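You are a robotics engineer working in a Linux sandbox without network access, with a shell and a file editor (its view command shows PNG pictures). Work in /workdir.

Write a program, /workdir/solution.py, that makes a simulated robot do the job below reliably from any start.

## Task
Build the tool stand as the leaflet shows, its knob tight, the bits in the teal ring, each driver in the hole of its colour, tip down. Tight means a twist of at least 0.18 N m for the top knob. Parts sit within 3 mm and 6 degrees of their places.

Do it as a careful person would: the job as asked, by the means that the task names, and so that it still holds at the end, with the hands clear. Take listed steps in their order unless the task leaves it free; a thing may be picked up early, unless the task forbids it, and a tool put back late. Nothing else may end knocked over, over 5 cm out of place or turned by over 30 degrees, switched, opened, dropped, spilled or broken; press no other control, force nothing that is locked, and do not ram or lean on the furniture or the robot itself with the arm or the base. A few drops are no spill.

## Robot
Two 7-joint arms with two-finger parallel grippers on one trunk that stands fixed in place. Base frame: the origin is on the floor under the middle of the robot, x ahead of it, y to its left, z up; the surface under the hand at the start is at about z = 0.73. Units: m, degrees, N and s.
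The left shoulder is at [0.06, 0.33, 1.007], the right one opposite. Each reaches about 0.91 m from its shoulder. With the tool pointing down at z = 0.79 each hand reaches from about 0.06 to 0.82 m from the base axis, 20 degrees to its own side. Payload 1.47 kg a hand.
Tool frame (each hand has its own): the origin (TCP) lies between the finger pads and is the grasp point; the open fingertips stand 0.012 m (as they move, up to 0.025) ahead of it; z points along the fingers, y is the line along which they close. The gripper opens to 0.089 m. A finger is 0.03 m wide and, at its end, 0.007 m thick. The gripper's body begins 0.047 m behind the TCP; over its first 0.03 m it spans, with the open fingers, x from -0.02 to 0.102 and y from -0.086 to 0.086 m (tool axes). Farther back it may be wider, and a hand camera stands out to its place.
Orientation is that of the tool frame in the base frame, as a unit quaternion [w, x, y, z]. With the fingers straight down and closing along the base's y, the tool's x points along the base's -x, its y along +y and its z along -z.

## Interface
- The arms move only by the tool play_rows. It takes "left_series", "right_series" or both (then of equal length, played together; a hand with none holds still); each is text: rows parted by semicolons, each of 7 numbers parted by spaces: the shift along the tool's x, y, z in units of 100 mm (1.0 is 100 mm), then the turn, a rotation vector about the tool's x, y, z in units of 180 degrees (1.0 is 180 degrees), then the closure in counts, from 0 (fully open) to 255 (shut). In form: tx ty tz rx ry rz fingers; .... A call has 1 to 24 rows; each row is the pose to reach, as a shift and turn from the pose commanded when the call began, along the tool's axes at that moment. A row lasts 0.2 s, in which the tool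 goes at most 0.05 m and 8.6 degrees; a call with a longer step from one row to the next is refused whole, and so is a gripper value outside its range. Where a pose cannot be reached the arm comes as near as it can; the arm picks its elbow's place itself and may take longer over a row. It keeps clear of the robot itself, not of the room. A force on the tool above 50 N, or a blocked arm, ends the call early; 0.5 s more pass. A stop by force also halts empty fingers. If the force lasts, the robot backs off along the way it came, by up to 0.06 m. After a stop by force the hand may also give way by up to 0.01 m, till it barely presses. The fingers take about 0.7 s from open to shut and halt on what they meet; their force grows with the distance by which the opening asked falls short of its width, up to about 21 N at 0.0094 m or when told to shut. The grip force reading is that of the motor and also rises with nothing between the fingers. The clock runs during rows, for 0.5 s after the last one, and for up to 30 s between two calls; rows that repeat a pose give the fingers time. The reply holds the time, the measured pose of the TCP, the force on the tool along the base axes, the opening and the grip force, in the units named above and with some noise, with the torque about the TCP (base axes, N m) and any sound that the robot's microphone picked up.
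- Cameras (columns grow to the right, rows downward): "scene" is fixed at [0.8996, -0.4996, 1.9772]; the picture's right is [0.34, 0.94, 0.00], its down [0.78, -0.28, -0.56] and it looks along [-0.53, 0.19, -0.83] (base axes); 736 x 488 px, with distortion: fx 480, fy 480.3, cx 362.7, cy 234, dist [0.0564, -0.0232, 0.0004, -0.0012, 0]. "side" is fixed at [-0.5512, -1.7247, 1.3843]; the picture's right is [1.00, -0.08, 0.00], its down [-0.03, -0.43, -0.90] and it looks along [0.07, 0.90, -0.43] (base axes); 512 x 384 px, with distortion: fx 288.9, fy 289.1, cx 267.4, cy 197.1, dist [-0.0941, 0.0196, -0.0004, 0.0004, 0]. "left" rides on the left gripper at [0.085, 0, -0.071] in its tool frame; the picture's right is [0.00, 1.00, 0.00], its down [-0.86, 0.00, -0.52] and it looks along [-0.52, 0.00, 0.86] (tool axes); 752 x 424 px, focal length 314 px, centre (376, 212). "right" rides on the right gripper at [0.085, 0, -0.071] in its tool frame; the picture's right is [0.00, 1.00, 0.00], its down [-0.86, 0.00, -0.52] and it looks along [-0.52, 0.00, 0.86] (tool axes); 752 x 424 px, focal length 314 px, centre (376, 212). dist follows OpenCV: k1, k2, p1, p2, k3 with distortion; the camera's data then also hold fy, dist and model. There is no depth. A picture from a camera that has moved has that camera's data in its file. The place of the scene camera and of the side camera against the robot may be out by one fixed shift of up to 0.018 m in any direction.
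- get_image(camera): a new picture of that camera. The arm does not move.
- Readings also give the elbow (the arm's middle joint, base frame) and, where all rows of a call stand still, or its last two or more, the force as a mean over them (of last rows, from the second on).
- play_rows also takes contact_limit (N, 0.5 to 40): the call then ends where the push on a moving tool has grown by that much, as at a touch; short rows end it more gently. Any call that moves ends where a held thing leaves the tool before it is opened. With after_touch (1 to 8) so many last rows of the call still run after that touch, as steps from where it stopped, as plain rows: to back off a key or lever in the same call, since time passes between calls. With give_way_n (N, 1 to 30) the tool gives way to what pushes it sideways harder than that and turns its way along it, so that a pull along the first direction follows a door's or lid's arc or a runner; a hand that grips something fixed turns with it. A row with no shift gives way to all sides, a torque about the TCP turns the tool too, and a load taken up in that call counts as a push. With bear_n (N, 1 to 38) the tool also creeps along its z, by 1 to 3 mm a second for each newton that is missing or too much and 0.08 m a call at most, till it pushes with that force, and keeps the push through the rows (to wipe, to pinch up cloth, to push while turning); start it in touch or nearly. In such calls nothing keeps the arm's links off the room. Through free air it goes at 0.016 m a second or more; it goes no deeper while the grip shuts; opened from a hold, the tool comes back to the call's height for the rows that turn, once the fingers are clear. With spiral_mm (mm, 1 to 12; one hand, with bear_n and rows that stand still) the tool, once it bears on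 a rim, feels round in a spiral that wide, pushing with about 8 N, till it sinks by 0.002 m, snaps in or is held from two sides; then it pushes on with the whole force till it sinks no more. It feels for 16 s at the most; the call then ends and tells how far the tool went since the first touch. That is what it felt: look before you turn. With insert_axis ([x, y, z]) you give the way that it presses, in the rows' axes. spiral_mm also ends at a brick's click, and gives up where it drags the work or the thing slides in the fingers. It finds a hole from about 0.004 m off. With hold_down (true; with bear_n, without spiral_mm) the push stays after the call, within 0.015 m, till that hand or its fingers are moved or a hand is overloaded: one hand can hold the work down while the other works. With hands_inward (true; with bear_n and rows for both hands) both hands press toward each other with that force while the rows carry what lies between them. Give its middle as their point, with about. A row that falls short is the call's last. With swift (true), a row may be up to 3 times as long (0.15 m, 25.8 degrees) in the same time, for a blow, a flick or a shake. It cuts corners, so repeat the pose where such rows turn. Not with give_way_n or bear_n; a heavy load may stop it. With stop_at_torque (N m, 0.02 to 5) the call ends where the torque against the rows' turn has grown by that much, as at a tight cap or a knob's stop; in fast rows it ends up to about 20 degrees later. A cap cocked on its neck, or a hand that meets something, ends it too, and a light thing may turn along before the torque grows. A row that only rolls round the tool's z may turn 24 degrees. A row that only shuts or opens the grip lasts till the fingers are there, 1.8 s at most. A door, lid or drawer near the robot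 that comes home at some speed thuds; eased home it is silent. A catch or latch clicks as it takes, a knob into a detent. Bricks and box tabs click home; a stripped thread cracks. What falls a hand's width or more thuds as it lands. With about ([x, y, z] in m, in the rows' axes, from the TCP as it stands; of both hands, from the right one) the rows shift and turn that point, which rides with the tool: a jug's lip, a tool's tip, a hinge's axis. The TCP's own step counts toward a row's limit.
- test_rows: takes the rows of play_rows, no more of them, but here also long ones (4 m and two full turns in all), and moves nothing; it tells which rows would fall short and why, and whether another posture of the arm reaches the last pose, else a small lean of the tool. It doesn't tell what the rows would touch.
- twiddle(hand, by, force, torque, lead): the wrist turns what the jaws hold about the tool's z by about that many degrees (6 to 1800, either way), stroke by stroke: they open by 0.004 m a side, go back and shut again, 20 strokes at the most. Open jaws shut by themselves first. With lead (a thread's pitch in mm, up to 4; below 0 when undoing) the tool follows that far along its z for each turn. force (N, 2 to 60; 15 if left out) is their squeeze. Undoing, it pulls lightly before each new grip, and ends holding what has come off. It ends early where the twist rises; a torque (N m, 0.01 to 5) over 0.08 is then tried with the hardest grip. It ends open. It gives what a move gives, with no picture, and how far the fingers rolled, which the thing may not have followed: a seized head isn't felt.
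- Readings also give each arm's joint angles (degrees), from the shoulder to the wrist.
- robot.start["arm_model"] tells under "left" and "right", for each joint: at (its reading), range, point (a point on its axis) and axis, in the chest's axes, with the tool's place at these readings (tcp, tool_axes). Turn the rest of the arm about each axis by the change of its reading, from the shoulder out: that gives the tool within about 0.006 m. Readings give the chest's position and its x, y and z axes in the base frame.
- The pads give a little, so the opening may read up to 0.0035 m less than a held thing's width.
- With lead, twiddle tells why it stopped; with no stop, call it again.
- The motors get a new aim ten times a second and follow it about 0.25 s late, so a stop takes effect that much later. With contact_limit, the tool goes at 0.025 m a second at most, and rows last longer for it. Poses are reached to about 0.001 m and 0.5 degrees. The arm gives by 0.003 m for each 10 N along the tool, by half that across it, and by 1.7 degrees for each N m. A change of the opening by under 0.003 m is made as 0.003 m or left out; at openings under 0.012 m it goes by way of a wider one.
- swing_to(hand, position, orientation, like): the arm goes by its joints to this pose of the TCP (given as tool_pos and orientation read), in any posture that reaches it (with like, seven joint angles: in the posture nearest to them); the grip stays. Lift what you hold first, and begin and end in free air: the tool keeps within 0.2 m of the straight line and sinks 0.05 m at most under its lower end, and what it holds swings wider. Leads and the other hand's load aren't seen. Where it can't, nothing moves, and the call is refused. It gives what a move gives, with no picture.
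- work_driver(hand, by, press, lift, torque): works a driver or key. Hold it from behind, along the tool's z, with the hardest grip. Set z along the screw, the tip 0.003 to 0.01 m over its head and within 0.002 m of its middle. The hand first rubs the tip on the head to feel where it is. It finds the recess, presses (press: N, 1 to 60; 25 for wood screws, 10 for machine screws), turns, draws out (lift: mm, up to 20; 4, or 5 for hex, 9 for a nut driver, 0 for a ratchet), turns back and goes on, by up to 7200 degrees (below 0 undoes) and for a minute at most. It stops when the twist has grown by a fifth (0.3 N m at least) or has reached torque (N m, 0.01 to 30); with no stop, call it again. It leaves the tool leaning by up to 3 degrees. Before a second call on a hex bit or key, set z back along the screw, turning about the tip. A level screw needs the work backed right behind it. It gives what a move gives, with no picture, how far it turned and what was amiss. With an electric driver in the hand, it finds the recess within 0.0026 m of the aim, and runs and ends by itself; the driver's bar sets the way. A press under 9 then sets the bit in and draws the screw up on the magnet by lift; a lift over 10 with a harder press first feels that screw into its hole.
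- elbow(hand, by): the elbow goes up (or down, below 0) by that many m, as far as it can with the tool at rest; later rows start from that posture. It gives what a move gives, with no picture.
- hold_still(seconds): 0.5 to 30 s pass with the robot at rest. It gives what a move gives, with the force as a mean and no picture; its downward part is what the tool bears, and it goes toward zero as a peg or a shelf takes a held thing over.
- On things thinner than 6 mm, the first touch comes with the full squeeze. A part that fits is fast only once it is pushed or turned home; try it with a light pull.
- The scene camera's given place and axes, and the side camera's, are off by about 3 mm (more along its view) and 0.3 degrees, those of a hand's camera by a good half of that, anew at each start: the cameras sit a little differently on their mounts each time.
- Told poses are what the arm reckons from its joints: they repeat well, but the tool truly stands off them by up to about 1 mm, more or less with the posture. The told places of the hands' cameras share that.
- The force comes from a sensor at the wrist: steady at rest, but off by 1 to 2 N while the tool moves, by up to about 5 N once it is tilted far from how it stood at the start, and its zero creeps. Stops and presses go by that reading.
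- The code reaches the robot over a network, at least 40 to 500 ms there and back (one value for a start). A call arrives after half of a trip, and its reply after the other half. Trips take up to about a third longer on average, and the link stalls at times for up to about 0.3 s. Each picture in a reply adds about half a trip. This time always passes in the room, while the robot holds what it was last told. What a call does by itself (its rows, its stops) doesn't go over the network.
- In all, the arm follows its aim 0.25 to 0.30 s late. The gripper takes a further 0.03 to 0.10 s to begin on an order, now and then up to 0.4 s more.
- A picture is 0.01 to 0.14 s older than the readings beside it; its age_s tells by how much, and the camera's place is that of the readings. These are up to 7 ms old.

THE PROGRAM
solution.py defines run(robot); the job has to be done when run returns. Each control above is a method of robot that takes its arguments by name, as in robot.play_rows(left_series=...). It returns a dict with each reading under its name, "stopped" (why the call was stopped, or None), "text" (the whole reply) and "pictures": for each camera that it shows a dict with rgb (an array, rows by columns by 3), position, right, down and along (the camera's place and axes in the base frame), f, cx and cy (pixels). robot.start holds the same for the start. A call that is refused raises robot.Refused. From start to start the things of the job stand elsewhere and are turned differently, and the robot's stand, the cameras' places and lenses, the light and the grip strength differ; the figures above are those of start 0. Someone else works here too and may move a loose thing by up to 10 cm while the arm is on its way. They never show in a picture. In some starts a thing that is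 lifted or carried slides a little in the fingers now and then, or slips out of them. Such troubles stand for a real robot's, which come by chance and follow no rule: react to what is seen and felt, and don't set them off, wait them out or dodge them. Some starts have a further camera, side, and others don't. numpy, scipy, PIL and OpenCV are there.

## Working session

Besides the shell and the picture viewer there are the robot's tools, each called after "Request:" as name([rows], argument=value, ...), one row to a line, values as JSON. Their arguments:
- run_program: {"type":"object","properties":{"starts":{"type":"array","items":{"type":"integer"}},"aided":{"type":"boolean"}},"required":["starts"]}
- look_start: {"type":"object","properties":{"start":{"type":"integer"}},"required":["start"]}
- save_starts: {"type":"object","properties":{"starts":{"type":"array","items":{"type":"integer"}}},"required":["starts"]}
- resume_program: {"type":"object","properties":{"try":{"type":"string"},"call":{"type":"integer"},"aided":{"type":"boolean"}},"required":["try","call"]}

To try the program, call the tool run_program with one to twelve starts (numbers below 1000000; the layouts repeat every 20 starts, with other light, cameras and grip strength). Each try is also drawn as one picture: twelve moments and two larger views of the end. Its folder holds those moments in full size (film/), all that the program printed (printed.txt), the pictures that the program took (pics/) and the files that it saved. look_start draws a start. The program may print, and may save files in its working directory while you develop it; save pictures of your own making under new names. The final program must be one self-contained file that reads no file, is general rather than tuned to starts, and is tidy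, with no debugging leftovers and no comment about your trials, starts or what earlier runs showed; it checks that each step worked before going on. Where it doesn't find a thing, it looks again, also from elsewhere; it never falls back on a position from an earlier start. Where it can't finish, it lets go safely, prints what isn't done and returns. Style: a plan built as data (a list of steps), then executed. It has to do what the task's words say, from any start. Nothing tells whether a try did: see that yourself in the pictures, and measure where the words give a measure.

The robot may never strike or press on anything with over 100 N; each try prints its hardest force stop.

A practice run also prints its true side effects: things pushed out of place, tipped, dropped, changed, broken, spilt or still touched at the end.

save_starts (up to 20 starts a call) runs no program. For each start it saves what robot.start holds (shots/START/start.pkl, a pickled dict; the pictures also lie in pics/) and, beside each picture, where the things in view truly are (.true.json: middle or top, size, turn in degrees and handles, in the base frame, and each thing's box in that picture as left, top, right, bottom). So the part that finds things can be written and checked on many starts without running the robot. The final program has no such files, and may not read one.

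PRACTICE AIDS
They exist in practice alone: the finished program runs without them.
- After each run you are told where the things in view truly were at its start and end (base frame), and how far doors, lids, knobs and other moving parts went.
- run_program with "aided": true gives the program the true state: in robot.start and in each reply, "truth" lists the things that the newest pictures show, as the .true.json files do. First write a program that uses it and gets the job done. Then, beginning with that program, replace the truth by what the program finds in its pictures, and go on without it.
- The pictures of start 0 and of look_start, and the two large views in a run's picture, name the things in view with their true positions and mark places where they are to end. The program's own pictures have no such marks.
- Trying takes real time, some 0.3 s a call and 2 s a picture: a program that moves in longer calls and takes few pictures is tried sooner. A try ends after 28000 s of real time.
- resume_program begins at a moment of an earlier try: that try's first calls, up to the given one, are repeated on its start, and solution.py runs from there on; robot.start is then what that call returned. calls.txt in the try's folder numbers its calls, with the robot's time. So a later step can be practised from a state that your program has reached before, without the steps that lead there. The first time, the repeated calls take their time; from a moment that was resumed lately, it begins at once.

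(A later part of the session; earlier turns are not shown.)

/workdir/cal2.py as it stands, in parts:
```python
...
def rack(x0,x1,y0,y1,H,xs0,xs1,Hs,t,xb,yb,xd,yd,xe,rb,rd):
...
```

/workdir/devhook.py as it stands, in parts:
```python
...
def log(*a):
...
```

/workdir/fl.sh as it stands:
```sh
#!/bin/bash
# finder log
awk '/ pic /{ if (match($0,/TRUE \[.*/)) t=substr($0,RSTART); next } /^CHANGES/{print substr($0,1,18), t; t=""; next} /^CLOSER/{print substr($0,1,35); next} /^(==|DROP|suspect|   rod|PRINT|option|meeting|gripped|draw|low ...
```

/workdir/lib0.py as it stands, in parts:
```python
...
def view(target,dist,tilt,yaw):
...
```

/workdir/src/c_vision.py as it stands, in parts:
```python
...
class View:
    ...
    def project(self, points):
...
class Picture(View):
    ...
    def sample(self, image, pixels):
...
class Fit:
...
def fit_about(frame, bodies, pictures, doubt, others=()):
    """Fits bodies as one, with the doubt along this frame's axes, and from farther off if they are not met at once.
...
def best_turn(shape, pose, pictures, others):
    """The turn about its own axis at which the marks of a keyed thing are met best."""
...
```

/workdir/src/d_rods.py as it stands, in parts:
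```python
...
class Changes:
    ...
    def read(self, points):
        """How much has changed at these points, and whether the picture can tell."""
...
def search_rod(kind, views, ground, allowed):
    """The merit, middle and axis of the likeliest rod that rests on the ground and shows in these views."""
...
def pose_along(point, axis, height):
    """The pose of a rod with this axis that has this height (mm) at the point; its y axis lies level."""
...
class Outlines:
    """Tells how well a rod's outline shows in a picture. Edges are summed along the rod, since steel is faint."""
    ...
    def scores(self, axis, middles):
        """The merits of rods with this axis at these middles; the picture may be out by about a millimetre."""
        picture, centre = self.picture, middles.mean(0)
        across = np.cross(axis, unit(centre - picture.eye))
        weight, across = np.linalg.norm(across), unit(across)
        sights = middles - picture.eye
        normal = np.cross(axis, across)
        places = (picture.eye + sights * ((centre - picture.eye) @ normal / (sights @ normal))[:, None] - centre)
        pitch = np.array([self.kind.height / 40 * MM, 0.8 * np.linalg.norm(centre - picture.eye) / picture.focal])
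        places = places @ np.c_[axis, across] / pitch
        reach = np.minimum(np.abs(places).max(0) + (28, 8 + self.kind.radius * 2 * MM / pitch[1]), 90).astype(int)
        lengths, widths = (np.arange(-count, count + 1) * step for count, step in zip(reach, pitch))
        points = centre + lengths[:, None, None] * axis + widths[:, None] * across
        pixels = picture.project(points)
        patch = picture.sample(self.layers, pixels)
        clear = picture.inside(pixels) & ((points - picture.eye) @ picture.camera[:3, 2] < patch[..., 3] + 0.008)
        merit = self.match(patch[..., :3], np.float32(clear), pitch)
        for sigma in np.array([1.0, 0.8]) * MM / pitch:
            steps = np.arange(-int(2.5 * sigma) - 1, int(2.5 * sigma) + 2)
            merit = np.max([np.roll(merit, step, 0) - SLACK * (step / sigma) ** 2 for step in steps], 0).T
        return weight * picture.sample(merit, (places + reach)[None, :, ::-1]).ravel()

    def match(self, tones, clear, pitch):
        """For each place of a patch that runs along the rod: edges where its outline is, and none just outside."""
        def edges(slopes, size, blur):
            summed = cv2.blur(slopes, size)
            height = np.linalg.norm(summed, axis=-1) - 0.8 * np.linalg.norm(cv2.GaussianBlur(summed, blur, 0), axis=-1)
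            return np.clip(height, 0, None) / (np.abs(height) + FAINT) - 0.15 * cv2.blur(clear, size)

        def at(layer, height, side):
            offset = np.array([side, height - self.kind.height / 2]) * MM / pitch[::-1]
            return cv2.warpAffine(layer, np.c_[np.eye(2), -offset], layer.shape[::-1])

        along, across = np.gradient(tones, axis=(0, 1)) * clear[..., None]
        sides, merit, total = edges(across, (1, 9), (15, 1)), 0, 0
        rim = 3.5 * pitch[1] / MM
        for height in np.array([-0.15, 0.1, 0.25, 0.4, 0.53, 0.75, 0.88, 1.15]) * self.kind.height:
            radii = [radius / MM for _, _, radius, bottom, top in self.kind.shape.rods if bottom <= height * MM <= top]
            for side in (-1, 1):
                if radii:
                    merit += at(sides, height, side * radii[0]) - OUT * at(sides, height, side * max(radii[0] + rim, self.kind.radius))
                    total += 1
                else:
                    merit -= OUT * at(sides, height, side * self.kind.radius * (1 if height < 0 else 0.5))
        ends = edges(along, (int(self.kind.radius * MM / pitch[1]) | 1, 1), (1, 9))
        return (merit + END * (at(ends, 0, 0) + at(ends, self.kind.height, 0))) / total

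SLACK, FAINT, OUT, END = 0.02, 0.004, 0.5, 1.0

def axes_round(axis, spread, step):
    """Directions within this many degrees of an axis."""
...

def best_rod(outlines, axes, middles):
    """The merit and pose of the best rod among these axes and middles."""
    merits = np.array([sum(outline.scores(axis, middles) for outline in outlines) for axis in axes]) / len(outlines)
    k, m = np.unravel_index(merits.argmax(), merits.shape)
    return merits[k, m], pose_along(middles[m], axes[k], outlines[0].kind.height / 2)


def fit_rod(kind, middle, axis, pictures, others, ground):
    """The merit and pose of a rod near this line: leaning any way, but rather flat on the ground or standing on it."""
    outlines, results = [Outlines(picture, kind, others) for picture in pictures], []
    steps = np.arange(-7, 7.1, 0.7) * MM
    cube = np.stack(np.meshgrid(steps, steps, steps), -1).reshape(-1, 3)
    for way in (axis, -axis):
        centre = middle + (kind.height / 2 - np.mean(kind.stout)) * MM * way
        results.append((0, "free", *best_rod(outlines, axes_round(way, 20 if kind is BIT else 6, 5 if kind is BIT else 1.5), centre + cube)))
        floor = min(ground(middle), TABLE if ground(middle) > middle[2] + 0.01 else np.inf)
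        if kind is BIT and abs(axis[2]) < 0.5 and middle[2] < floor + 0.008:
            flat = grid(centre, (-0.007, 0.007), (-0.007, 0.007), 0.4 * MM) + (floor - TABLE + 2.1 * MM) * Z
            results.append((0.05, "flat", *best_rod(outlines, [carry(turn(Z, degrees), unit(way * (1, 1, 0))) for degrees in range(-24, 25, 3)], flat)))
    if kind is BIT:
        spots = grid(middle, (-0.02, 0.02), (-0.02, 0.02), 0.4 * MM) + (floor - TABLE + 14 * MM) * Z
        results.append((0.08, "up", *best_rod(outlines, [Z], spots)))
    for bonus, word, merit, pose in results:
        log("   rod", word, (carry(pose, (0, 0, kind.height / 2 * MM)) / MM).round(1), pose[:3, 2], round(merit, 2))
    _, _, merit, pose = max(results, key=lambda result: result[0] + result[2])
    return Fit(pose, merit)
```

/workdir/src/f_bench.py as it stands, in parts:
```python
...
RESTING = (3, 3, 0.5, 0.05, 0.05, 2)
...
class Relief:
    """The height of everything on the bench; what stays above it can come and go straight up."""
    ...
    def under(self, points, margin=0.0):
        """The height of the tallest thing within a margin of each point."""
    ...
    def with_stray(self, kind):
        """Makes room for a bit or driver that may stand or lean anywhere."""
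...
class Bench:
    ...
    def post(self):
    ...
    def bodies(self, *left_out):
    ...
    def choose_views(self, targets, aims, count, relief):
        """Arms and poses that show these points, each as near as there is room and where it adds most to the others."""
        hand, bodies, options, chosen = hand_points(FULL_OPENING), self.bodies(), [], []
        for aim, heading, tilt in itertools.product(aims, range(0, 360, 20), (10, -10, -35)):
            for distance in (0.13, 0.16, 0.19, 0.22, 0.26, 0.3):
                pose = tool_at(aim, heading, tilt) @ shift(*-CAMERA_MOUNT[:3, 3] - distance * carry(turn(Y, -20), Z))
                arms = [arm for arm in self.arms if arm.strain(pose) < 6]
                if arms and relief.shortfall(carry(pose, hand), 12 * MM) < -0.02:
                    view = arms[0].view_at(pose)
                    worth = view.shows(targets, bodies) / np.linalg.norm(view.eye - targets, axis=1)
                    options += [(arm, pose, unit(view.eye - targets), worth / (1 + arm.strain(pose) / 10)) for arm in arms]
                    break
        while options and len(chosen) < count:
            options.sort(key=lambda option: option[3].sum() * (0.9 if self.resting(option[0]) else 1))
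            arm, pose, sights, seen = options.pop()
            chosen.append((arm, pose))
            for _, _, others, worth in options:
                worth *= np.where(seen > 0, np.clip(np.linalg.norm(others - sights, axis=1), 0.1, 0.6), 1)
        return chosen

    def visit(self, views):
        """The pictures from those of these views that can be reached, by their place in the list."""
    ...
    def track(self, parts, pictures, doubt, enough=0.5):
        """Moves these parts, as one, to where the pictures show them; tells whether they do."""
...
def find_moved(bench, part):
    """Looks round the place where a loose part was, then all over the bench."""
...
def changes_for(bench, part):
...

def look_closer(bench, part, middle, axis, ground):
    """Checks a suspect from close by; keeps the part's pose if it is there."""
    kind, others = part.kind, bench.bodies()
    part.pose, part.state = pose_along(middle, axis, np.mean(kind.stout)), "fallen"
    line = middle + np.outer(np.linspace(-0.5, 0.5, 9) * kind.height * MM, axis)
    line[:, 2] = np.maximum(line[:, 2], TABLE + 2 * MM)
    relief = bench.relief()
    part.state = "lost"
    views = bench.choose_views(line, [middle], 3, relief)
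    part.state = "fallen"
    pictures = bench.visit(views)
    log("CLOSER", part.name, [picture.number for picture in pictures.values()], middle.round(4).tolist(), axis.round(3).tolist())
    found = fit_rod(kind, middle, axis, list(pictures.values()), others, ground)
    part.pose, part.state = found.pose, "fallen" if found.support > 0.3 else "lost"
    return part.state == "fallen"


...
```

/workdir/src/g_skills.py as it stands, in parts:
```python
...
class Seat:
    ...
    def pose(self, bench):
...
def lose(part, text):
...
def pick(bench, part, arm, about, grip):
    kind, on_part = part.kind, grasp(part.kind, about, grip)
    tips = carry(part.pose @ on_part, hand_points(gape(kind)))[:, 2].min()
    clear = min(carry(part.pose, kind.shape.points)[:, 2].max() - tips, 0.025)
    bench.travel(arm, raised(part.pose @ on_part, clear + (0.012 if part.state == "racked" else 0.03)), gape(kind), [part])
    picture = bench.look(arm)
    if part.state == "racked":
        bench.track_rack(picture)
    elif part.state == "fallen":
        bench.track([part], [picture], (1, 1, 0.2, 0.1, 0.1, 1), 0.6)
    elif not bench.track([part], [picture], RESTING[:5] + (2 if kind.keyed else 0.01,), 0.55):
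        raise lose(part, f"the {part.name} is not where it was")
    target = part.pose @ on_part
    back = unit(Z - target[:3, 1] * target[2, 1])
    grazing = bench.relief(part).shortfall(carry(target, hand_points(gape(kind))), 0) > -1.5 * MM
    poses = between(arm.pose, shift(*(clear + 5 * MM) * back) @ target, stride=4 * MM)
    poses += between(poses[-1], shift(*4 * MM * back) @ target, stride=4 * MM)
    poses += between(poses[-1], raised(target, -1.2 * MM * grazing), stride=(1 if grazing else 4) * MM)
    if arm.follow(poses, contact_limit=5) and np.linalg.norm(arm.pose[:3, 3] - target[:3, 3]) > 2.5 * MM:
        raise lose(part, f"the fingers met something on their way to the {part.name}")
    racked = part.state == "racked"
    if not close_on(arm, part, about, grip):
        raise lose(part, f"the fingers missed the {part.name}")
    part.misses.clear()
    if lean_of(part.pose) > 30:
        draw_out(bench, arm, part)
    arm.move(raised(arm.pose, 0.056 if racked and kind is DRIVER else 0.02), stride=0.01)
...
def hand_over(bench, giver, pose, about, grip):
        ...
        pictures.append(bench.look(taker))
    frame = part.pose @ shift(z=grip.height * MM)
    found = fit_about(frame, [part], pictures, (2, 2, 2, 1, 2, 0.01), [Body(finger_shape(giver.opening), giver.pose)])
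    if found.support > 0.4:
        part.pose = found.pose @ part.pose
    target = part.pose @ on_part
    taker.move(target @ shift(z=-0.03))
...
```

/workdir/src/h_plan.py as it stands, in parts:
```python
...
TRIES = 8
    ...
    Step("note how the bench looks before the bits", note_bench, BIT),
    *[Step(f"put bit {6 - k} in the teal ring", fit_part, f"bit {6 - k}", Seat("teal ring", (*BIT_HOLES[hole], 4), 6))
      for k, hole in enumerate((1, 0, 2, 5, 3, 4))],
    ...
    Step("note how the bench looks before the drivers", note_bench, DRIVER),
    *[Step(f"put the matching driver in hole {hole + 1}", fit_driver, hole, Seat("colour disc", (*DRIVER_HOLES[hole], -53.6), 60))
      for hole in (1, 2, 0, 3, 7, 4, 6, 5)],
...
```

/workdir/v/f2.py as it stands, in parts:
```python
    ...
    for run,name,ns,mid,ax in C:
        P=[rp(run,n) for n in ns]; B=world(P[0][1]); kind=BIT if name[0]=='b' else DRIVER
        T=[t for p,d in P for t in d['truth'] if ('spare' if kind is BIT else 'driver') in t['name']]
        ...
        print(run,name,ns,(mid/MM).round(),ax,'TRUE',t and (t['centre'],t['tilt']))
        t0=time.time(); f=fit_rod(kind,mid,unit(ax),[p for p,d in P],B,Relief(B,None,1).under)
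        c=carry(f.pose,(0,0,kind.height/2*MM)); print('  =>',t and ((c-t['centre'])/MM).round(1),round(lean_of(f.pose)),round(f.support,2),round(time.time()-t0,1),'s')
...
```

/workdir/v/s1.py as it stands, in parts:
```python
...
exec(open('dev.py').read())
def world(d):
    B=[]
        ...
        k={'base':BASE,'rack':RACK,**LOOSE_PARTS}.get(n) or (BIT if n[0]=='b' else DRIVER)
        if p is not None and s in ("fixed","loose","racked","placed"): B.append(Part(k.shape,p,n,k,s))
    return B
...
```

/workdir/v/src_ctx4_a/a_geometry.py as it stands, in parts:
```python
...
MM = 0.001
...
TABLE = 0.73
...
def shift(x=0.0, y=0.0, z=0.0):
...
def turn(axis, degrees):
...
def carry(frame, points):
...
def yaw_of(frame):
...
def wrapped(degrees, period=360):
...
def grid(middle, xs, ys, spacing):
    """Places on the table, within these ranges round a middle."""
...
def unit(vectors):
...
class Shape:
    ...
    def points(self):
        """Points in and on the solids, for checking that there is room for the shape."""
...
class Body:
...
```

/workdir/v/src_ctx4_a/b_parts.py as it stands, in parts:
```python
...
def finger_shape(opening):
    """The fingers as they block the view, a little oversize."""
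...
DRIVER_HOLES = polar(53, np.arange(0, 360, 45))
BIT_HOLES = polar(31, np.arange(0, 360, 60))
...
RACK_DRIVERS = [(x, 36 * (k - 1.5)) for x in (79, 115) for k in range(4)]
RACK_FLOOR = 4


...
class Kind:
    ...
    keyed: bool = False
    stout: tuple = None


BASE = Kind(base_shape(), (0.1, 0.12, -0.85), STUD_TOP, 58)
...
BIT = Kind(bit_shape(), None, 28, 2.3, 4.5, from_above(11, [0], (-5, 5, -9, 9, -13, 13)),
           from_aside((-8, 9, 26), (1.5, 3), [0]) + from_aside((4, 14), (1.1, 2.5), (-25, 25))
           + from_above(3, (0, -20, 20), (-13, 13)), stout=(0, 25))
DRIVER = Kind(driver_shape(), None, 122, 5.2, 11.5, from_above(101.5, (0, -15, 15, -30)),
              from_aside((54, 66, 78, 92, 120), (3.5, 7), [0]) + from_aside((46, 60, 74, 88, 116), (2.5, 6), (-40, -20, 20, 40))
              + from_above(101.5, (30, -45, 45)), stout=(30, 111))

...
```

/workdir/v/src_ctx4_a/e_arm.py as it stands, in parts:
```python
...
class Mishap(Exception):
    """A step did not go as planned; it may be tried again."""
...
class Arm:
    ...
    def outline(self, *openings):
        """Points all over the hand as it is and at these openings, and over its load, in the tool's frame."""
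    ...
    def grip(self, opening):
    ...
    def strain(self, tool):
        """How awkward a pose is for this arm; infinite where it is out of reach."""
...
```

```bash
cd /workdir && python3 - <<'E'
s=open('src/d_rods.py').read()
s=s.replace('''        ends = edges(along, (int(self.kind.radius * MM / pitch[1]) | 1, 1), (1, 9))
        return (merit + END * (at(ends, 0, 0) + at(ends, self.kind.height, 0))) / total
''','''        steps = cv2.blur(np.linalg.norm(along, axis=-1), (int(1.6 * self.kind.radius * MM / pitch[1]) | 1, 1))
        steps /= steps + STEP
        plain = np.linspace(*self.kind.shoulders[:2], 7)[1:-1]
        return merit / total + END * (np.mean([at(steps, height, 0) for height in self.kind.shoulders], 0)
                                      - np.mean([at(steps, height, 0) for height in plain], 0))

    def sheen(self, pose):
        """The share of a rod's place that looks neither like what is beside it nor like a shadow on that."""
        line = carry(pose, np.outer(np.linspace(*self.kind.stout, 14)[1:-1], Z) * MM)
        aside = self.kind.radius * MM * unit(np.cross(pose[:3, 2], line[0] - self.picture.eye))
        tones = self.picture.sample(self.layers, self.picture.project(line + np.multiply.outer([-3, 3, -0.6, -0.2, 0.2, 0.6], aside)[:, None]))[..., :3]
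        change = tones[2:, None] - tones[:2]
        light = change.mean(-1)
        return np.mean(np.all((light > 0.05) | (np.ptp(change, axis=-1) > 0.05 - 0.25 * light), 1))
''')
s=s.replace("SLACK, FAINT, OUT, END = 0.02, 0.004, 0.5, 1.0","SLACK, FAINT, OUT, END, STEP = 0.02, 0.004, 0.5, 0.7, 0.02")
s=s.replace('''pose[:3, 2], round(merit, 2))''','''pose[:3, 2], round(merit, 2), np.array([outline.sheen(pose) for outline in outlines]))''')
s=s.replace("steps = np.arange(-7, 7.1, 0.7) * MM","steps = np.arange(-7, 7.1, 1) * MM")
open('src/d_rods.py','w').write(s)
s=open('src/b_parts.py').read()
s=s.replace("    stout: tuple = None\n","    stout: tuple = None\n    shoulders: tuple = None\n")
s=s.replace("stout=(0, 25))","stout=(0, 25), shoulders=(0, 18, 28))").replace("stout=(30, 111))","stout=(30, 111), shoulders=(36, 111, 122))")
open('src/b_parts.py','w').write(s)
E
python3 v/f2.py 16 old | grep -v free
```

```text
16 bit 6 [217, 222, 225] [ 444. -289.  731.] [-0.85 -0.49  0.15] TRUE ([0.443, -0.285, 0.732], 90)
   rod flat [ 442.5 -285.4  732.1] [-0.74 -0.67  0.  ] 0.86 [0.08 0.9  0.15]
   rod flat [ 443.1 -286.   732.1] [0.67 0.74 0.  ] 0.57 [0.19 0.69 0.15]
   rod up [ 458.  -293.7  744. ] [0. 0. 1.] 0.18 [0. 0. 0.]
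  => [-0.5 -0.4  0.1] 90 0.86 9.1 s
16 bit 6 [285, 290, 294] [376. 165. 745.] [-0.05 -0.1   0.99] TRUE ([0.375, 0.169, 0.744], 0)
   rod up [375.6 168.8 744. ] [0. 0. 1.] 0.43 [0. 0. 0.]
  => [ 0.6 -0.2  0. ] 0 0.43 8.1 s
16 bit 6 [324, 327, 332] [376. 162. 743.] [-0.08  0.24  0.97] TRUE ([0.375, 0.169, 0.744], 0)
   rod up [375.2 168.8 744. ] [0. 0. 1.] 0.59 [0.   0.   0.04]
  => [ 0.2 -0.2  0. ] 0 0.59 8.4 s
16 bit 4 [404, 407, 410] [ 426. -336.  731.] [-0.81 -0.58  0.01] TRUE ([0.424, -0.334, 0.732], 90)
   rod flat [ 422.9 -335.2  732.1] [-0.75 -0.67  0.  ] 0.49 [0.5  0.73 0.52]
   rod flat [ 423.3 -333.8  732.1] [0.81 0.59 0.  ] 0.68 [0.54 0.92 0.69]
   rod up [ 422.7 -349.3  744. ] [0. 0. 1.] 0.28 [0.   0.15 0.25]
  => [-0.7  0.2  0.1] 90 0.68 8.5 s
16 bit 4 [442, 445, 448] [ 427. -335.  731.] [0.75 0.66 0.03] TRUE ([0.424, -0.334, 0.732], 90)
   rod flat [ 423.3 -333.8  732.1] [0.82 0.58 0.  ] 0.61 [0.56 0.83 0.6 ]
   rod flat [ 423.1 -331.4  732.1] [-0.87 -0.49  0.  ] 0.49 [0.08 0.25 0.08]
   rod up [ 421.2 -346.6  744. ] [0. 0. 1.] 0.26 [0.   0.33 0.4 ]
  => [-0.1  0.4  1.2] 94 0.67 8.8 s
16 bit 4 [508, 511, 514] [ 374. -359.  747.] [-0.11  0.02  0.99] TRUE ([0.372, -0.358, 0.744], 0)
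   rod up [ 372.4 -357.   744. ] [0. 0. 1.] 0.43 [0.   0.1  0.12]
  => [0.4 1.  0. ] 0 0.43 8.2 s
16 bit 2 [574, 577, 580] [ 422. -328.  732.] [-0.1  -0.99  0.  ] TRUE ([0.419, -0.334, 0.744], 0)
   rod flat [ 422.  -322.5  732.1] [-0.2  -0.98  0.  ] 0.51 [0. 0. 0.]
   rod flat [ 425.2 -332.7  732.1] [-0.31  0.95  0.  ] 0.44 [0.29 0.   0.  ]
   rod up [ 418.  -333.6  744. ] [0. 0. 1.] 0.48 [0.   0.15 0.71]
  => [  3.   11.5 -11.9] 90 0.51 8.1 s
16 bit 2 [611, 614, 621] [ 423. -327.  732.] [-0.08 -0.99 -0.09] TRUE ([0.419, -0.334, 0.744], 0)
   rod flat [ 421.5 -324.1  732.1] [-0.19 -0.98  0.  ] 0.42 [0. 0. 0.]
   rod flat [ 419.3 -331.9  732.1] [0.48 0.88 0.  ] 0.39 [0. 0. 0.]
   rod up [ 419.8 -332.4  744. ] [0. 0. 1.] 0.31 [0.1  0.21 0.12]
  => [  2.5   9.9 -11.9] 90 0.42 8.2 s
16 bit 1 [672, 675, 678] [ 461. -361.  744.] [-0.12  0.07  0.99] TRUE ([0.493, -0.338, 0.756], 0)
   rod up [ 459.2 -361.2  744. ] [0. 0. 1.] 0.52 [0.02 0.   0.  ]
  => [-33.8 -23.2 -12. ] 0 0.52 8.0 s
15 bit [132, 135, 138] [488.  81. 852.] [0.05 0.   1.  ] TRUE ([0.487, 0.08, 0.853], 0)
   rod up [487.6  80.6 851.8] [0. 0. 1.] 0.42 [0.48 1.   1.  ]
  => [ 0.6  0.6 -1.2] 0 0.42 7.8 s
15 bit [132, 135, 138] [490.  90. 841.] [0.16 0.97 0.18] TRUE ([0.487, 0.08, 0.853], 0)
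   rod flat [483.2  86.1 839.9] [-0.2   0.98  0.  ] 0.34 [0.27 0.6  0.67]
   rod flat [488.8  84.7 839.9] [-0.32 -0.95  0.  ] 0.52 [0.38 0.62 0.35]
   rod up [487.6  81.2 851.8] [0. 0. 1.] 0.37 [0.48 1.   1.  ]
  => [  1.8   4.7 -13.1] 90 0.52 7.8 s
15 bit [273, 276, 280] [498.  59. 817.] [-0.97 -0.19  0.14] TRUE ([0.496, 0.062, 0.814], 90)
   rod flat [495.1  62.9 814. ] [-0.99  0.12  0.  ] 0.56 [0.56 0.27 0.56]
   rod flat [496.9  63.1 814. ] [ 0.99 -0.12  0.  ] 0.75 [0.62 0.27 0.52]
   rod up [506.8  66.2 825.9] [0. 0. 1.] 0.25 [0.44 0.12 0.23]
  => [0.9 1.1 0. ] 90 0.75 8.5 s
```

View /workdir/v/a.png

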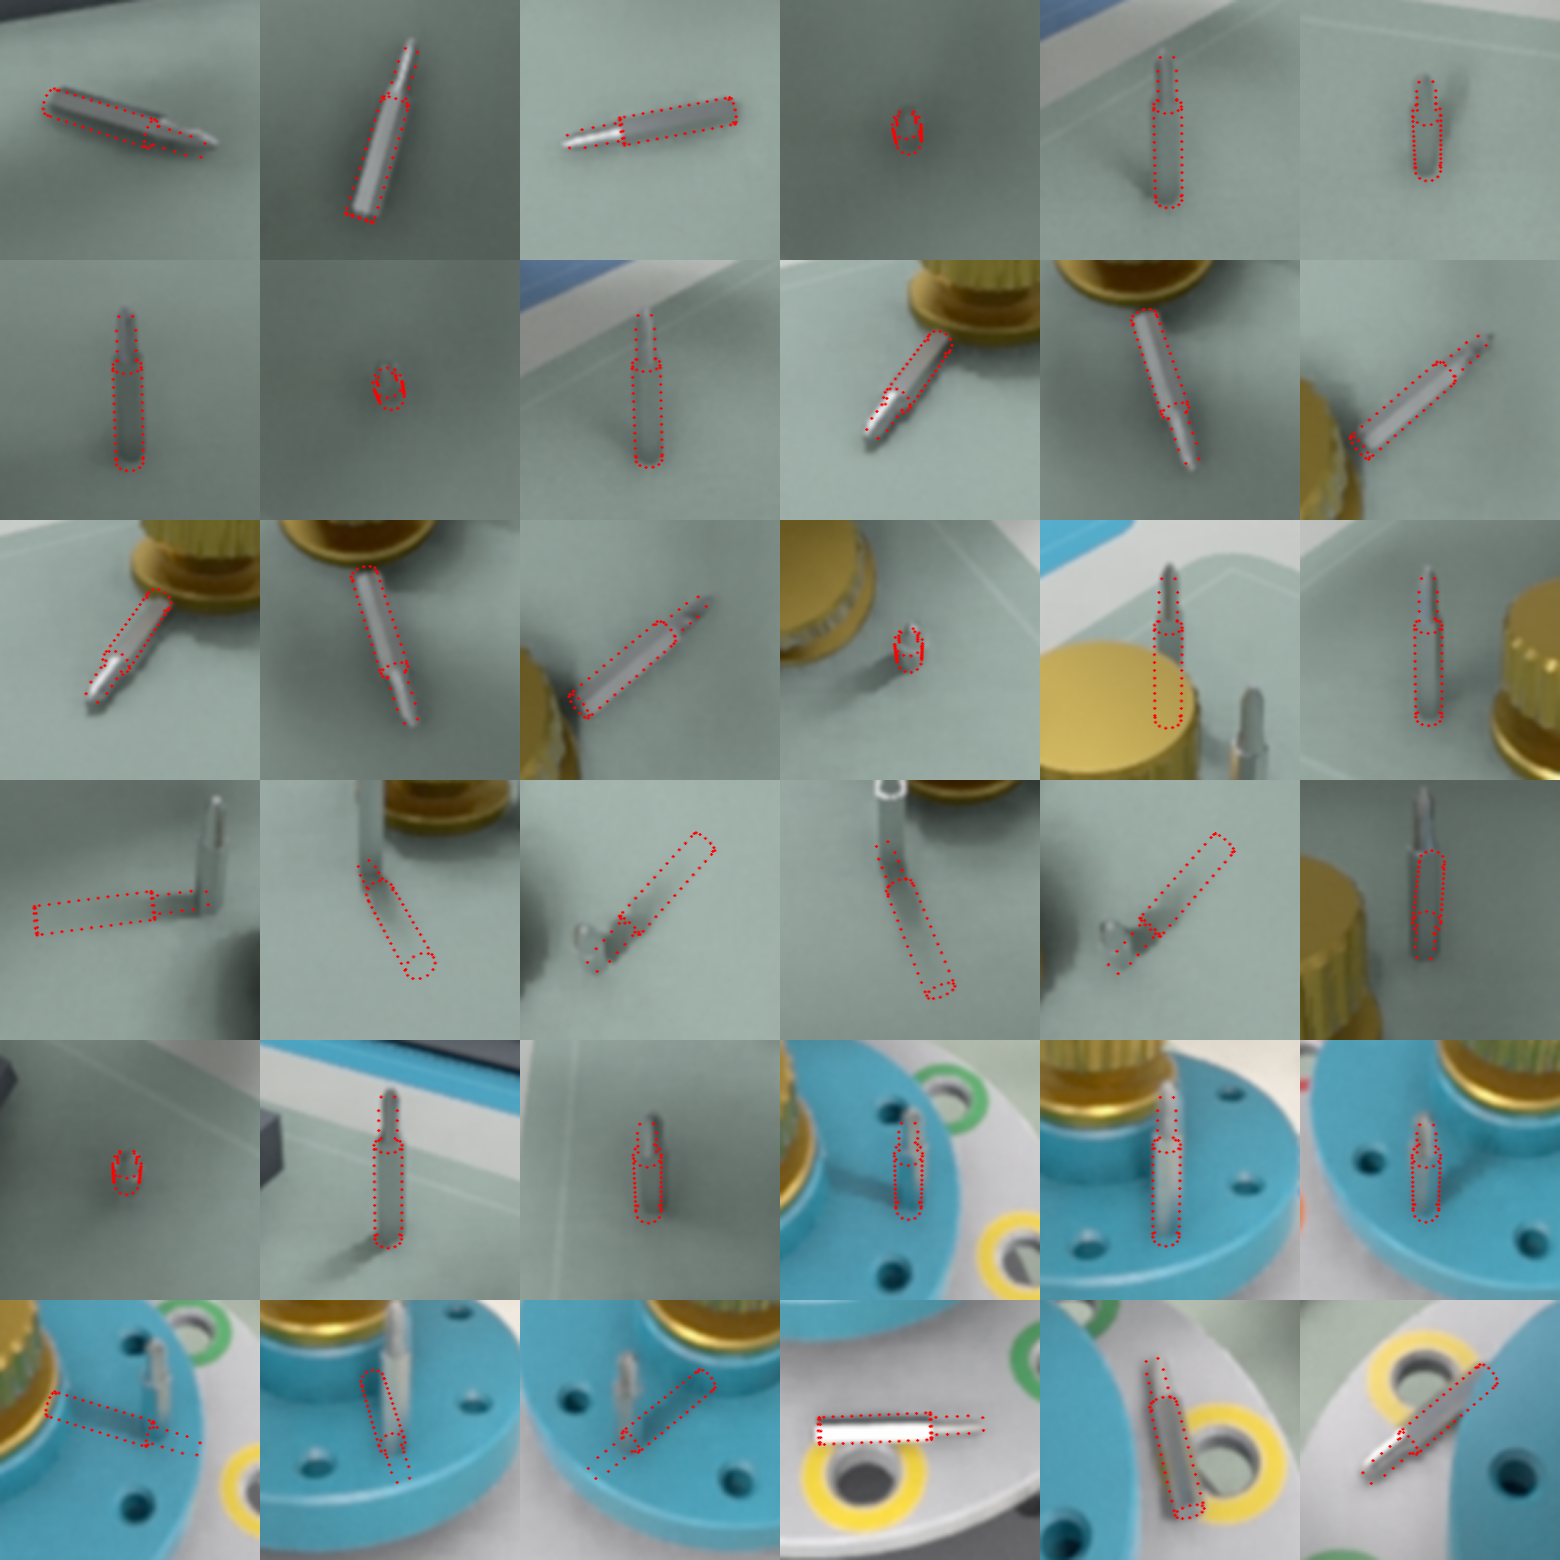

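```bash
cd /workdir && python3 - <<'E'
s=open('src/d_rods.py').read()
a=s.index('    def sheen('); b=s.index('SLACK, FAINT')
s=s[:a]+s[b:]
s=s.replace("        return weight * picture.sample(merit, (places + reach)[None, :, ::-1]).ravel()","        return weight * picture.sample(merit, (places + reach)[None, :, ::-1]).ravel(), weight * clear.mean()")
s=s.replace("The merits of rods with this axis at these middles; the picture may be out by about a millimetre.","The merits of rods with this axis at these middles, and how much they count; the picture may be out by 1 mm.")
a=s.index('def best_rod(')
s=s[:a]+'''def best_rod(outlines, axes, middles):
    """The best rod among these axes and middles."""
    best = Fit(None, -np.inf)
    for axis in axes:
        merits, weights = zip(*(outline.scores(axis, middles) for outline in outlines))
        merits = sum(merits) / (0.3 + sum(weights))
        if merits.max() > best.support:
            best = Fit(pose_along(middles[merits.argmax()], axis, outlines[0].kind.height / 2), merits.max())
    return best


def level_round(point, reach):
    return grid(point, (-reach, reach), (-reach, reach), 0.4 * MM) + (point[2] - TABLE) * Z


def fit_rod(kind, middle, axis, outlines, ground, holes):
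    """The rod near this line: leaning any way, but rather in one of these holes, or flat or upright on the ground.

    A bit that stands shows less than one that lies, and its shadow looks much like one that lies.
    """
    steps, half = np.arange(-7, 7.1, 1.4) * MM, kind.height / 2 * MM
    cube = np.stack(np.meshgrid(steps, steps, steps), -1).reshape(-1, 3)
    floor = min(ground(middle), TABLE if ground(middle) > middle[2] + 0.01 else np.inf)
    ways = [(0.3 if kind is BIT else 0.03, [Z], hole[None, :3, 3] + half * Z) for hole in holes
            if np.linalg.norm(hole[:3, 3] + half * Z - middle) < 0.025]
    for way in (axis, -axis):
        centre = middle + (half - np.mean(kind.stout) * MM) * way
        ways.append((0, axes_round(way, *((18, 6) if kind is BIT else (6, 1.5))), centre + cube))
        if kind is BIT and abs(axis[2]) < 0.5 and middle[2] < floor + 0.008:
            ways.append((0.08, [carry(turn(Z, degrees), unit(way * (1, 1, 0))) for degrees in range(-24, 25, 3)],
                         level_round(np.r_[centre[:2], floor + 2.1 * MM], 7 * MM)))
    if kind is BIT:
        ways.append((0.25, [Z], level_round(np.r_[middle[:2], floor + half], 20 * MM)))
    results = [(best_rod(outlines, axes, middles), bonus) for bonus, axes, middles in ways]
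    for found, bonus in results:
        log("   rod", bonus, (carry(found.pose, (0, 0, half)) / MM).round(1), found.pose[:3, 2], round(found.support, 2))
    return max(results, key=lambda result: result[0].support + result[1] * (result[0].support > 0.25))[0]
'''
open('src/d_rods.py','w').write(s)

s=open('src/f_bench.py').read()
a=s.index('def look_closer('); 
s=s[:a]+'''def empty_holes(bench, kind):
    """The poses of a bit or driver in those holes of the rack and the stand that have none."""
    host, places, height = (("teal ring", BIT_HOLES, BIT_SEAT) if kind is BIT else ("colour disc", DRIVER_HOLES, DRIVER_SEAT))
    holes = [bench.parts[host].pose @ shift(*np.array([*place, height]) * MM) for place in places]
    holes += [bench.rack.pose @ part.slot for part in bench.parts.values() if part.kind is kind]
    return [hole for hole in holes if all(np.linalg.norm((hole - part.pose)[:3, 3]) > 5 * MM for part in bench.bodies())]


def look_closer(bench, part, middle, axis, ground):
    """Checks a suspect from close by; keeps the part's pose if it is there."""
    kind, others, holes = part.kind, bench.bodies(), empty_holes(bench, part.kind)
    part.pose, part.state = pose_along(middle, axis, np.mean(kind.stout)), "fallen"
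    line = middle + np.outer(np.linspace(-0.5, 0.5, 9) * kind.height * MM, axis)
    line[:, 2] = np.maximum(line[:, 2], TABLE + 2 * MM)
    relief = bench.relief().with_stray(BIT)
    part.state = "lost"
    views = bench.choose_views(line, [middle], 4 if kind is BIT else 3, relief)
    part.state = "fallen"
    pictures = bench.visit(views).values()
    log("CLOSER", part.name, [picture.number for picture in pictures], middle.round(4).tolist(), axis.round(3).tolist())
    part.state = "lost"
    if not pictures:
        return False
    found = fit_rod(kind, middle, axis, [Outlines(picture, kind, others) for picture in pictures], ground, holes)
    if found.support > 0.28:
        part.pose, part.state = found.pose, "fallen"
        if np.linalg.norm((bench.rack.pose @ part.slot - part.pose)[:3, 3]) < MM:
            part.state = "racked"
    return part.state != "lost"


def find_fallen(bench, part):
    """Looks for a bit or driver by what has changed on the bench; it changes nothing by falling back into the rack."""
    def allowed(points):
        missed = sum(np.linalg.norm(points - miss, axis=-1) < 0.3 * part.kind.height * MM for miss in part.misses)
        off = np.abs(points[:, :2] - bench.post[:2] + (0.08, 0))
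        return (missed < 2) & (off[:, 0] < 0.28) & (off[:, 1] < 0.5)

    relief, views = Relief(bench.bodies(), None, 1.0), changes_for(bench, part)
    home = carry(bench.rack.pose @ part.slot, [(0, 0, np.mean(part.kind.stout) * MM)])
    for _ in range(4):
        merit, middle, axis = search_rod(part.kind, views, lambda points: relief.under(points, 2 * MM), allowed)
        log("suspect", round(merit, 2), None if middle is None else (middle / MM).round(), axis)
        if merit < 0.8 and allowed(home)[0]:
            middle, axis = home[0], Z
        elif merit < 0.2:
            break
        if look_closer(bench, part, middle, axis, relief.under):
            return
        part.misses += [middle] * 2
    part.misses.clear()
    raise Mishap(f"the {part.name} is nowhere to be seen")


def find_again(bench, part):
    return find_moved(bench, part) if part.slot is None else find_fallen(bench, part)
'''
s=s.replace('''                    options += [(arm, pose, unit(view.eye - targets), worth / (1 + arm.strain(pose) / 10)) for arm in arms]
''','''                    worth *= 0.5 + np.linalg.norm(unit(view.eye - aim)[:2])
                    options += [(arm, pose, unit(view.eye - targets), worth / (1 + arm.strain(pose) / 10)) for arm in arms]
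''').replace("range(0, 360, 20), (10, -10, -35))","range(0, 360, 20), (5, -15, -32))")
open('src/f_bench.py','w').write(s)

s=open('src/b_parts.py').read()
s=s.replace("RACK_FLOOR = 4\n","RACK_FLOOR, BIT_SEAT, DRIVER_SEAT = 4, 4, -53.6\n")
open('src/b_parts.py','w').write(s)
s=open('src/h_plan.py').read()
s=s.replace("(*BIT_HOLES[hole], 4)","(*BIT_HOLES[hole], BIT_SEAT)").replace("(*DRIVER_HOLES[hole], -53.6)","(*DRIVER_HOLES[hole], DRIVER_SEAT)")
open('src/h_plan.py','w').write(s)

s=open('src/g_skills.py').read()
s=s.replace('''        bench.track([part], [picture], (1, 1, 0.2, 0.1, 0.1, 1), 0.6)
    elif not bench.track([part], [picture], RESTING[:5] + (2 if kind.keyed else 0.01,), 0.55):
        raise lose(part, f"the {part.name} is not where it was")
''','''        found = best_rod([Outlines(picture, kind, bench.bodies(part))], [part.pose[:3, 2]], level_round(part.middle, 2.5 * MM))
        log("pregrasp", round(found.support, 2), (found.pose - part.pose)[:3, 3] / MM)
        if found.support > 0.3:
            part.pose[:3, 3] = found.pose[:3, 3]
    elif not bench.track([part], [picture], RESTING[:5] + (2 if kind.keyed else 0.01,), 0.55):
        raise lose(part, f"the {part.name} is not where it was")
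    if kind.keyed:
        turned = best_turn(kind.shape, part.pose, [picture], bench.bodies(part))
        if abs(wrapped(yaw_of(turned) - yaw_of(part.pose))) > 10:
            part.pose = turned
            raise Mishap(f"the {part.name} is turned another way than it seemed")
''')
s=s.replace('''    frame = part.pose @ shift(z=grip.height * MM)
    found = fit_about(frame, [part], pictures, (2, 2, 2, 1, 2, 0.01), [Body(finger_shape(giver.opening), giver.pose)])
    if found.support > 0.4:
        part.pose = found.pose @ part.pose
''','''    outlines = [Outlines(picture, part.kind, [Body(finger_shape(giver.opening), giver.pose)]) for picture in pictures]
    steps = np.arange(-3, 3.1, 0.4) * MM
    found = best_rod(outlines, [part.pose[:3, 2]], part.middle + np.stack(np.meshgrid(steps, steps, steps), -1).reshape(-1, 3))
    log("offered", round(found.support, 2), (found.pose - part.pose)[:3, 3] @ part.pose[:3, :3] / MM)
    if found.support > 0.15:
        part.pose[:3, 3] = found.pose[:3, 3]
''')
open('src/g_skills.py','w').write(s)
s=open('v/f2.py').read()
s=s.replace("fit_rod(kind,mid,unit(ax),[p for p,d in P],B,Relief(B,None,1).under)","fit_rod(kind,mid,unit(ax),[Outlines(p,kind,B) for p,d in P],Relief(B,None,1).under,[])").replace("B=world(P[0][1])","B=world(P[0][1],name)")
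open('v/f2.py','w').write(s)
s=open('v/s1.py').read()
s=s.replace("def world(d):","def world(d,skip=None):").replace('if p is not None and s in','if p is not None and n!=skip and s in')
open('v/s1.py','w').write(s)
s=open('fl.sh').read()
s=s.replace("|push|","|push|pregrasp|offered|")
open('fl.sh','w').write(s)
E
python3 v/f2.py 16 old | grep -v "rod 0 " | cut -c1-120 | grep "=>\|TRUE"
cat > v/x.py <<'E'
DROPS=['bit','driver']; SEED=3; TRIES=4; RATE=0.65; SPAN=(0.05,0.95)
E
python3 build.py v/x.py v/inject.py
```

```text
16 bit 6 [217, 222, 225] [ 444. -289.  731.] [-0.85 -0.49  0.15] TRUE ([0.443, -0.285, 0.732], 90)
  => [-0.5 -0.4  0.1] 90 0.85 6.1 s
16 bit 6 [285, 290, 294] [376. 165. 745.] [-0.05 -0.1   0.99] TRUE ([0.375, 0.169, 0.744], 0)
  => [ 0.6 -0.2  0. ] 0 0.98 5.5 s
16 bit 6 [324, 327, 332] [376. 162. 743.] [-0.08  0.24  0.97] TRUE ([0.375, 0.169, 0.744], 0)
  => [ 0.2 -0.2  0. ] 0 1.1 4.5 s
16 bit 4 [404, 407, 410] [ 426. -336.  731.] [-0.81 -0.58  0.01] TRUE ([0.424, -0.334, 0.732], 90)
  => [-0.7  0.2  0.1] 90 0.8 6.2 s
16 bit 4 [442, 445, 448] [ 427. -335.  731.] [0.75 0.66 0.03] TRUE ([0.424, -0.334, 0.732], 90)
  => [-0.3  0.4  2. ] 95 0.8 5.8 s
16 bit 4 [508, 511, 514] [ 374. -359.  747.] [-0.11  0.02  0.99] TRUE ([0.372, -0.358, 0.744], 0)
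  => [0.4 1.  0. ] 0 1.05 4.7 s
16 bit 2 [574, 577, 580] [ 422. -328.  732.] [-0.1  -0.99  0.  ] TRUE ([0.419, -0.334, 0.744], 0)
  => [-1.   0.4  0. ] 0 1.01 5.6 s
16 bit 2 [611, 614, 621] [ 423. -327.  732.] [-0.08 -0.99 -0.09] TRUE ([0.419, -0.334, 0.744], 0)
  => [0.8 1.6 0. ] 0 0.75 5.7 s
16 bit 1 [672, 675, 678] [ 461. -361.  744.] [-0.12  0.07  0.99] TRUE ([0.493, -0.338, 0.756], 0)
  => [-33.8 -23.2 -12. ] 0 1.16 5.4 s
15 bit [132, 135, 138] [488.  81. 852.] [0.05 0.   1.  ] TRUE ([0.487, 0.08, 0.853], 0)
  => [ 0.6  0.6 -1.2] 0 0.73 5.9 s
15 bit [132, 135, 138] [490.  90. 841.] [0.16 0.97 0.18] TRUE ([0.487, 0.08, 0.853], 0)
  => [ 0.6  1.2 -1.2] 0 0.68 5.8 s
15 bit [273, 276, 280] [498.  59. 817.] [-0.97 -0.19  0.14] TRUE ([0.496, 0.062, 0.814], 90)
  => [0.9 0.7 0. ] 90 0.78 7.6 s
```

Request:
run_program(starts=[6], aided=true)

```text
start 6: the program ran to its end; ended at 3724 s after 1486 calls; force stops 0; side effects: none; picture: runs/017_start6/film.png
truly, at the start (base frame, m): well disc middle [0.348, 0.227, 0.744], turned -78.0 degrees; spacer tube middle [0.448, -0.084, 0.745], turned -169.0 degrees; colour disc middle [0.526, 0.208, 0.741], turned -107.0 degrees; bit ring middle [0.308, -0.134, 0.741], turned 135.0 degrees; precision driver middle [0.564, -0.177, 0.795], turned -90.0 degrees; precision driver middle [0.526, -0.213, 0.795], turned -90.0 degrees; precision driver middle [0.564, -0.249, 0.795], turned -90.0 degrees; precision driver middle [0.526, -0.141, 0.795], turned -90.0 degrees; precision driver middle [0.526, -0.249, 0.795], turned -90.0 degrees; precision driver middle [0.564, -0.213, 0.795], turned -90.0 degrees; precision driver middle [0.526, -0.177, 0.795], turned -90.0 degrees; precision driver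 middle [0.564, -0.141, 0.795], turned -90.0 degrees; spare bit middle [0.448, -0.132, 0.748], turned -90.0 degrees; spare bit middle [0.448, -0.157, 0.748], turned -90.0 degrees; spare bit middle [0.448, -0.182, 0.748], turned -90.0 degrees; spare bit middle [0.448, -0.207, 0.748], turned -90.0 degrees
truly, at the end (base frame, m): well disc middle [0.489, 0.011, 0.762], turned -89.0 degrees; spacer tube middle [0.489, 0.01, 0.791], turned -148.0 degrees; colour disc middle [0.49, 0.011, 0.817], turned -90.0 degrees; bit ring middle [0.489, 0.011, 0.839], turned -89.0 degrees; precision driver middle [0.435, 0.01, 0.819], turned -108.0 degrees; precision driver middle [0.453, -0.027, 0.813], turned -23.0 degrees; precision driver middle [0.49, -0.042, 0.813], turned -60.0 degrees; precision driver middle [0.526, -0.027, 0.813], turned -79.0 degrees; precision driver middle [0.543, 0.01, 0.813], turned 10.0 degrees; precision driver middle [0.602, -0.083, 0.735], turned 130.0 degrees; precision driver middle [0.382, -0.254, 0.735], turned 11.0 degrees; precision driver middle [0.451, 0.048, 0.813], turned 24.0 degrees; spare bit middle [0.521, 0.011, 0.846], turned 140.0 degrees; spare bit middle [0.471, -0.017, 0.846], turned 46.0 degrees; spare bit middle [0.506, -0.018, 0.846], turned -135.0 degrees; spare bit middle [0.44, -0.035, 0.732], turned -121.0 degrees
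put bit 6 in the teal ring: dropped on purpose
put bit 4 in the teal ring: dropped on purpose
put bit 4 in the teal ring: the bit 4 did not go home
put bit 4 in the teal ring: the bit 4 did not go home
put bit 4 in the teal ring: the bit 4 did not go home
FAILED put bit 4 in the teal ring
put bit 3 in the teal ring: the fingers met something on their way to the bit 3
put bit 3 in the teal ring: the bit 3 slipped out of the fingers
put bit 3 in the teal ring: dropped on purpose
put bit 2 in the teal ring: dropped on purpose
put bit 2 in the teal ring: there is no room to grip the bit 2
put bit 2 in the teal ring: there is no room to grip the bit 2
put bit 2 in the teal ring: there is no room to grip the bit 2
FAILED put bit 2 in the teal ring
put bit 1 in the teal ring: dropped on purpose
put bit 1 in the teal ring: there is no room to grip the bit 1
put bit 1 in the teal ring: the fingers met something on their way to the bit 1
put the matching driver in hole 2: dropped on purpose
put the matching driver in hole 2: the fingers met something on their way to the driver 6
put the matching driver in hole 2: the fingers met something on their way to the driver 6
put the matching driver in hole 2: there is no room to grip the driver 6
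FAILED put the matching driver in hole 2
put the matching driver in hole 3: dropped on purpose
put the matching driver in hole 3: the driver 3 could not be handed over
put the matching driver in hole 3: the driver 3 could not be handed over
put the matching driver in hole 3: the driver 3 could not be handed over
FAILED put the matching driver in hole 3
put the matching driver in hole 4: dropped on purpose
put the matching driver in hole 4: the driver 8 did not go home
put the matching driver in hole 4: the driver 8 did not go home
put the matching driver in hole 5: dropped on purpose
put the matching driver in hole 5: the driver 7 did not go home
put the matching driver in hole 5: the driver 7 did not go home
put the matching driver in hole 5: the driver 7 did not go home
FAILED put the matching driver in hole 5
put the matching driver in hole 6: dropped on purpose
```

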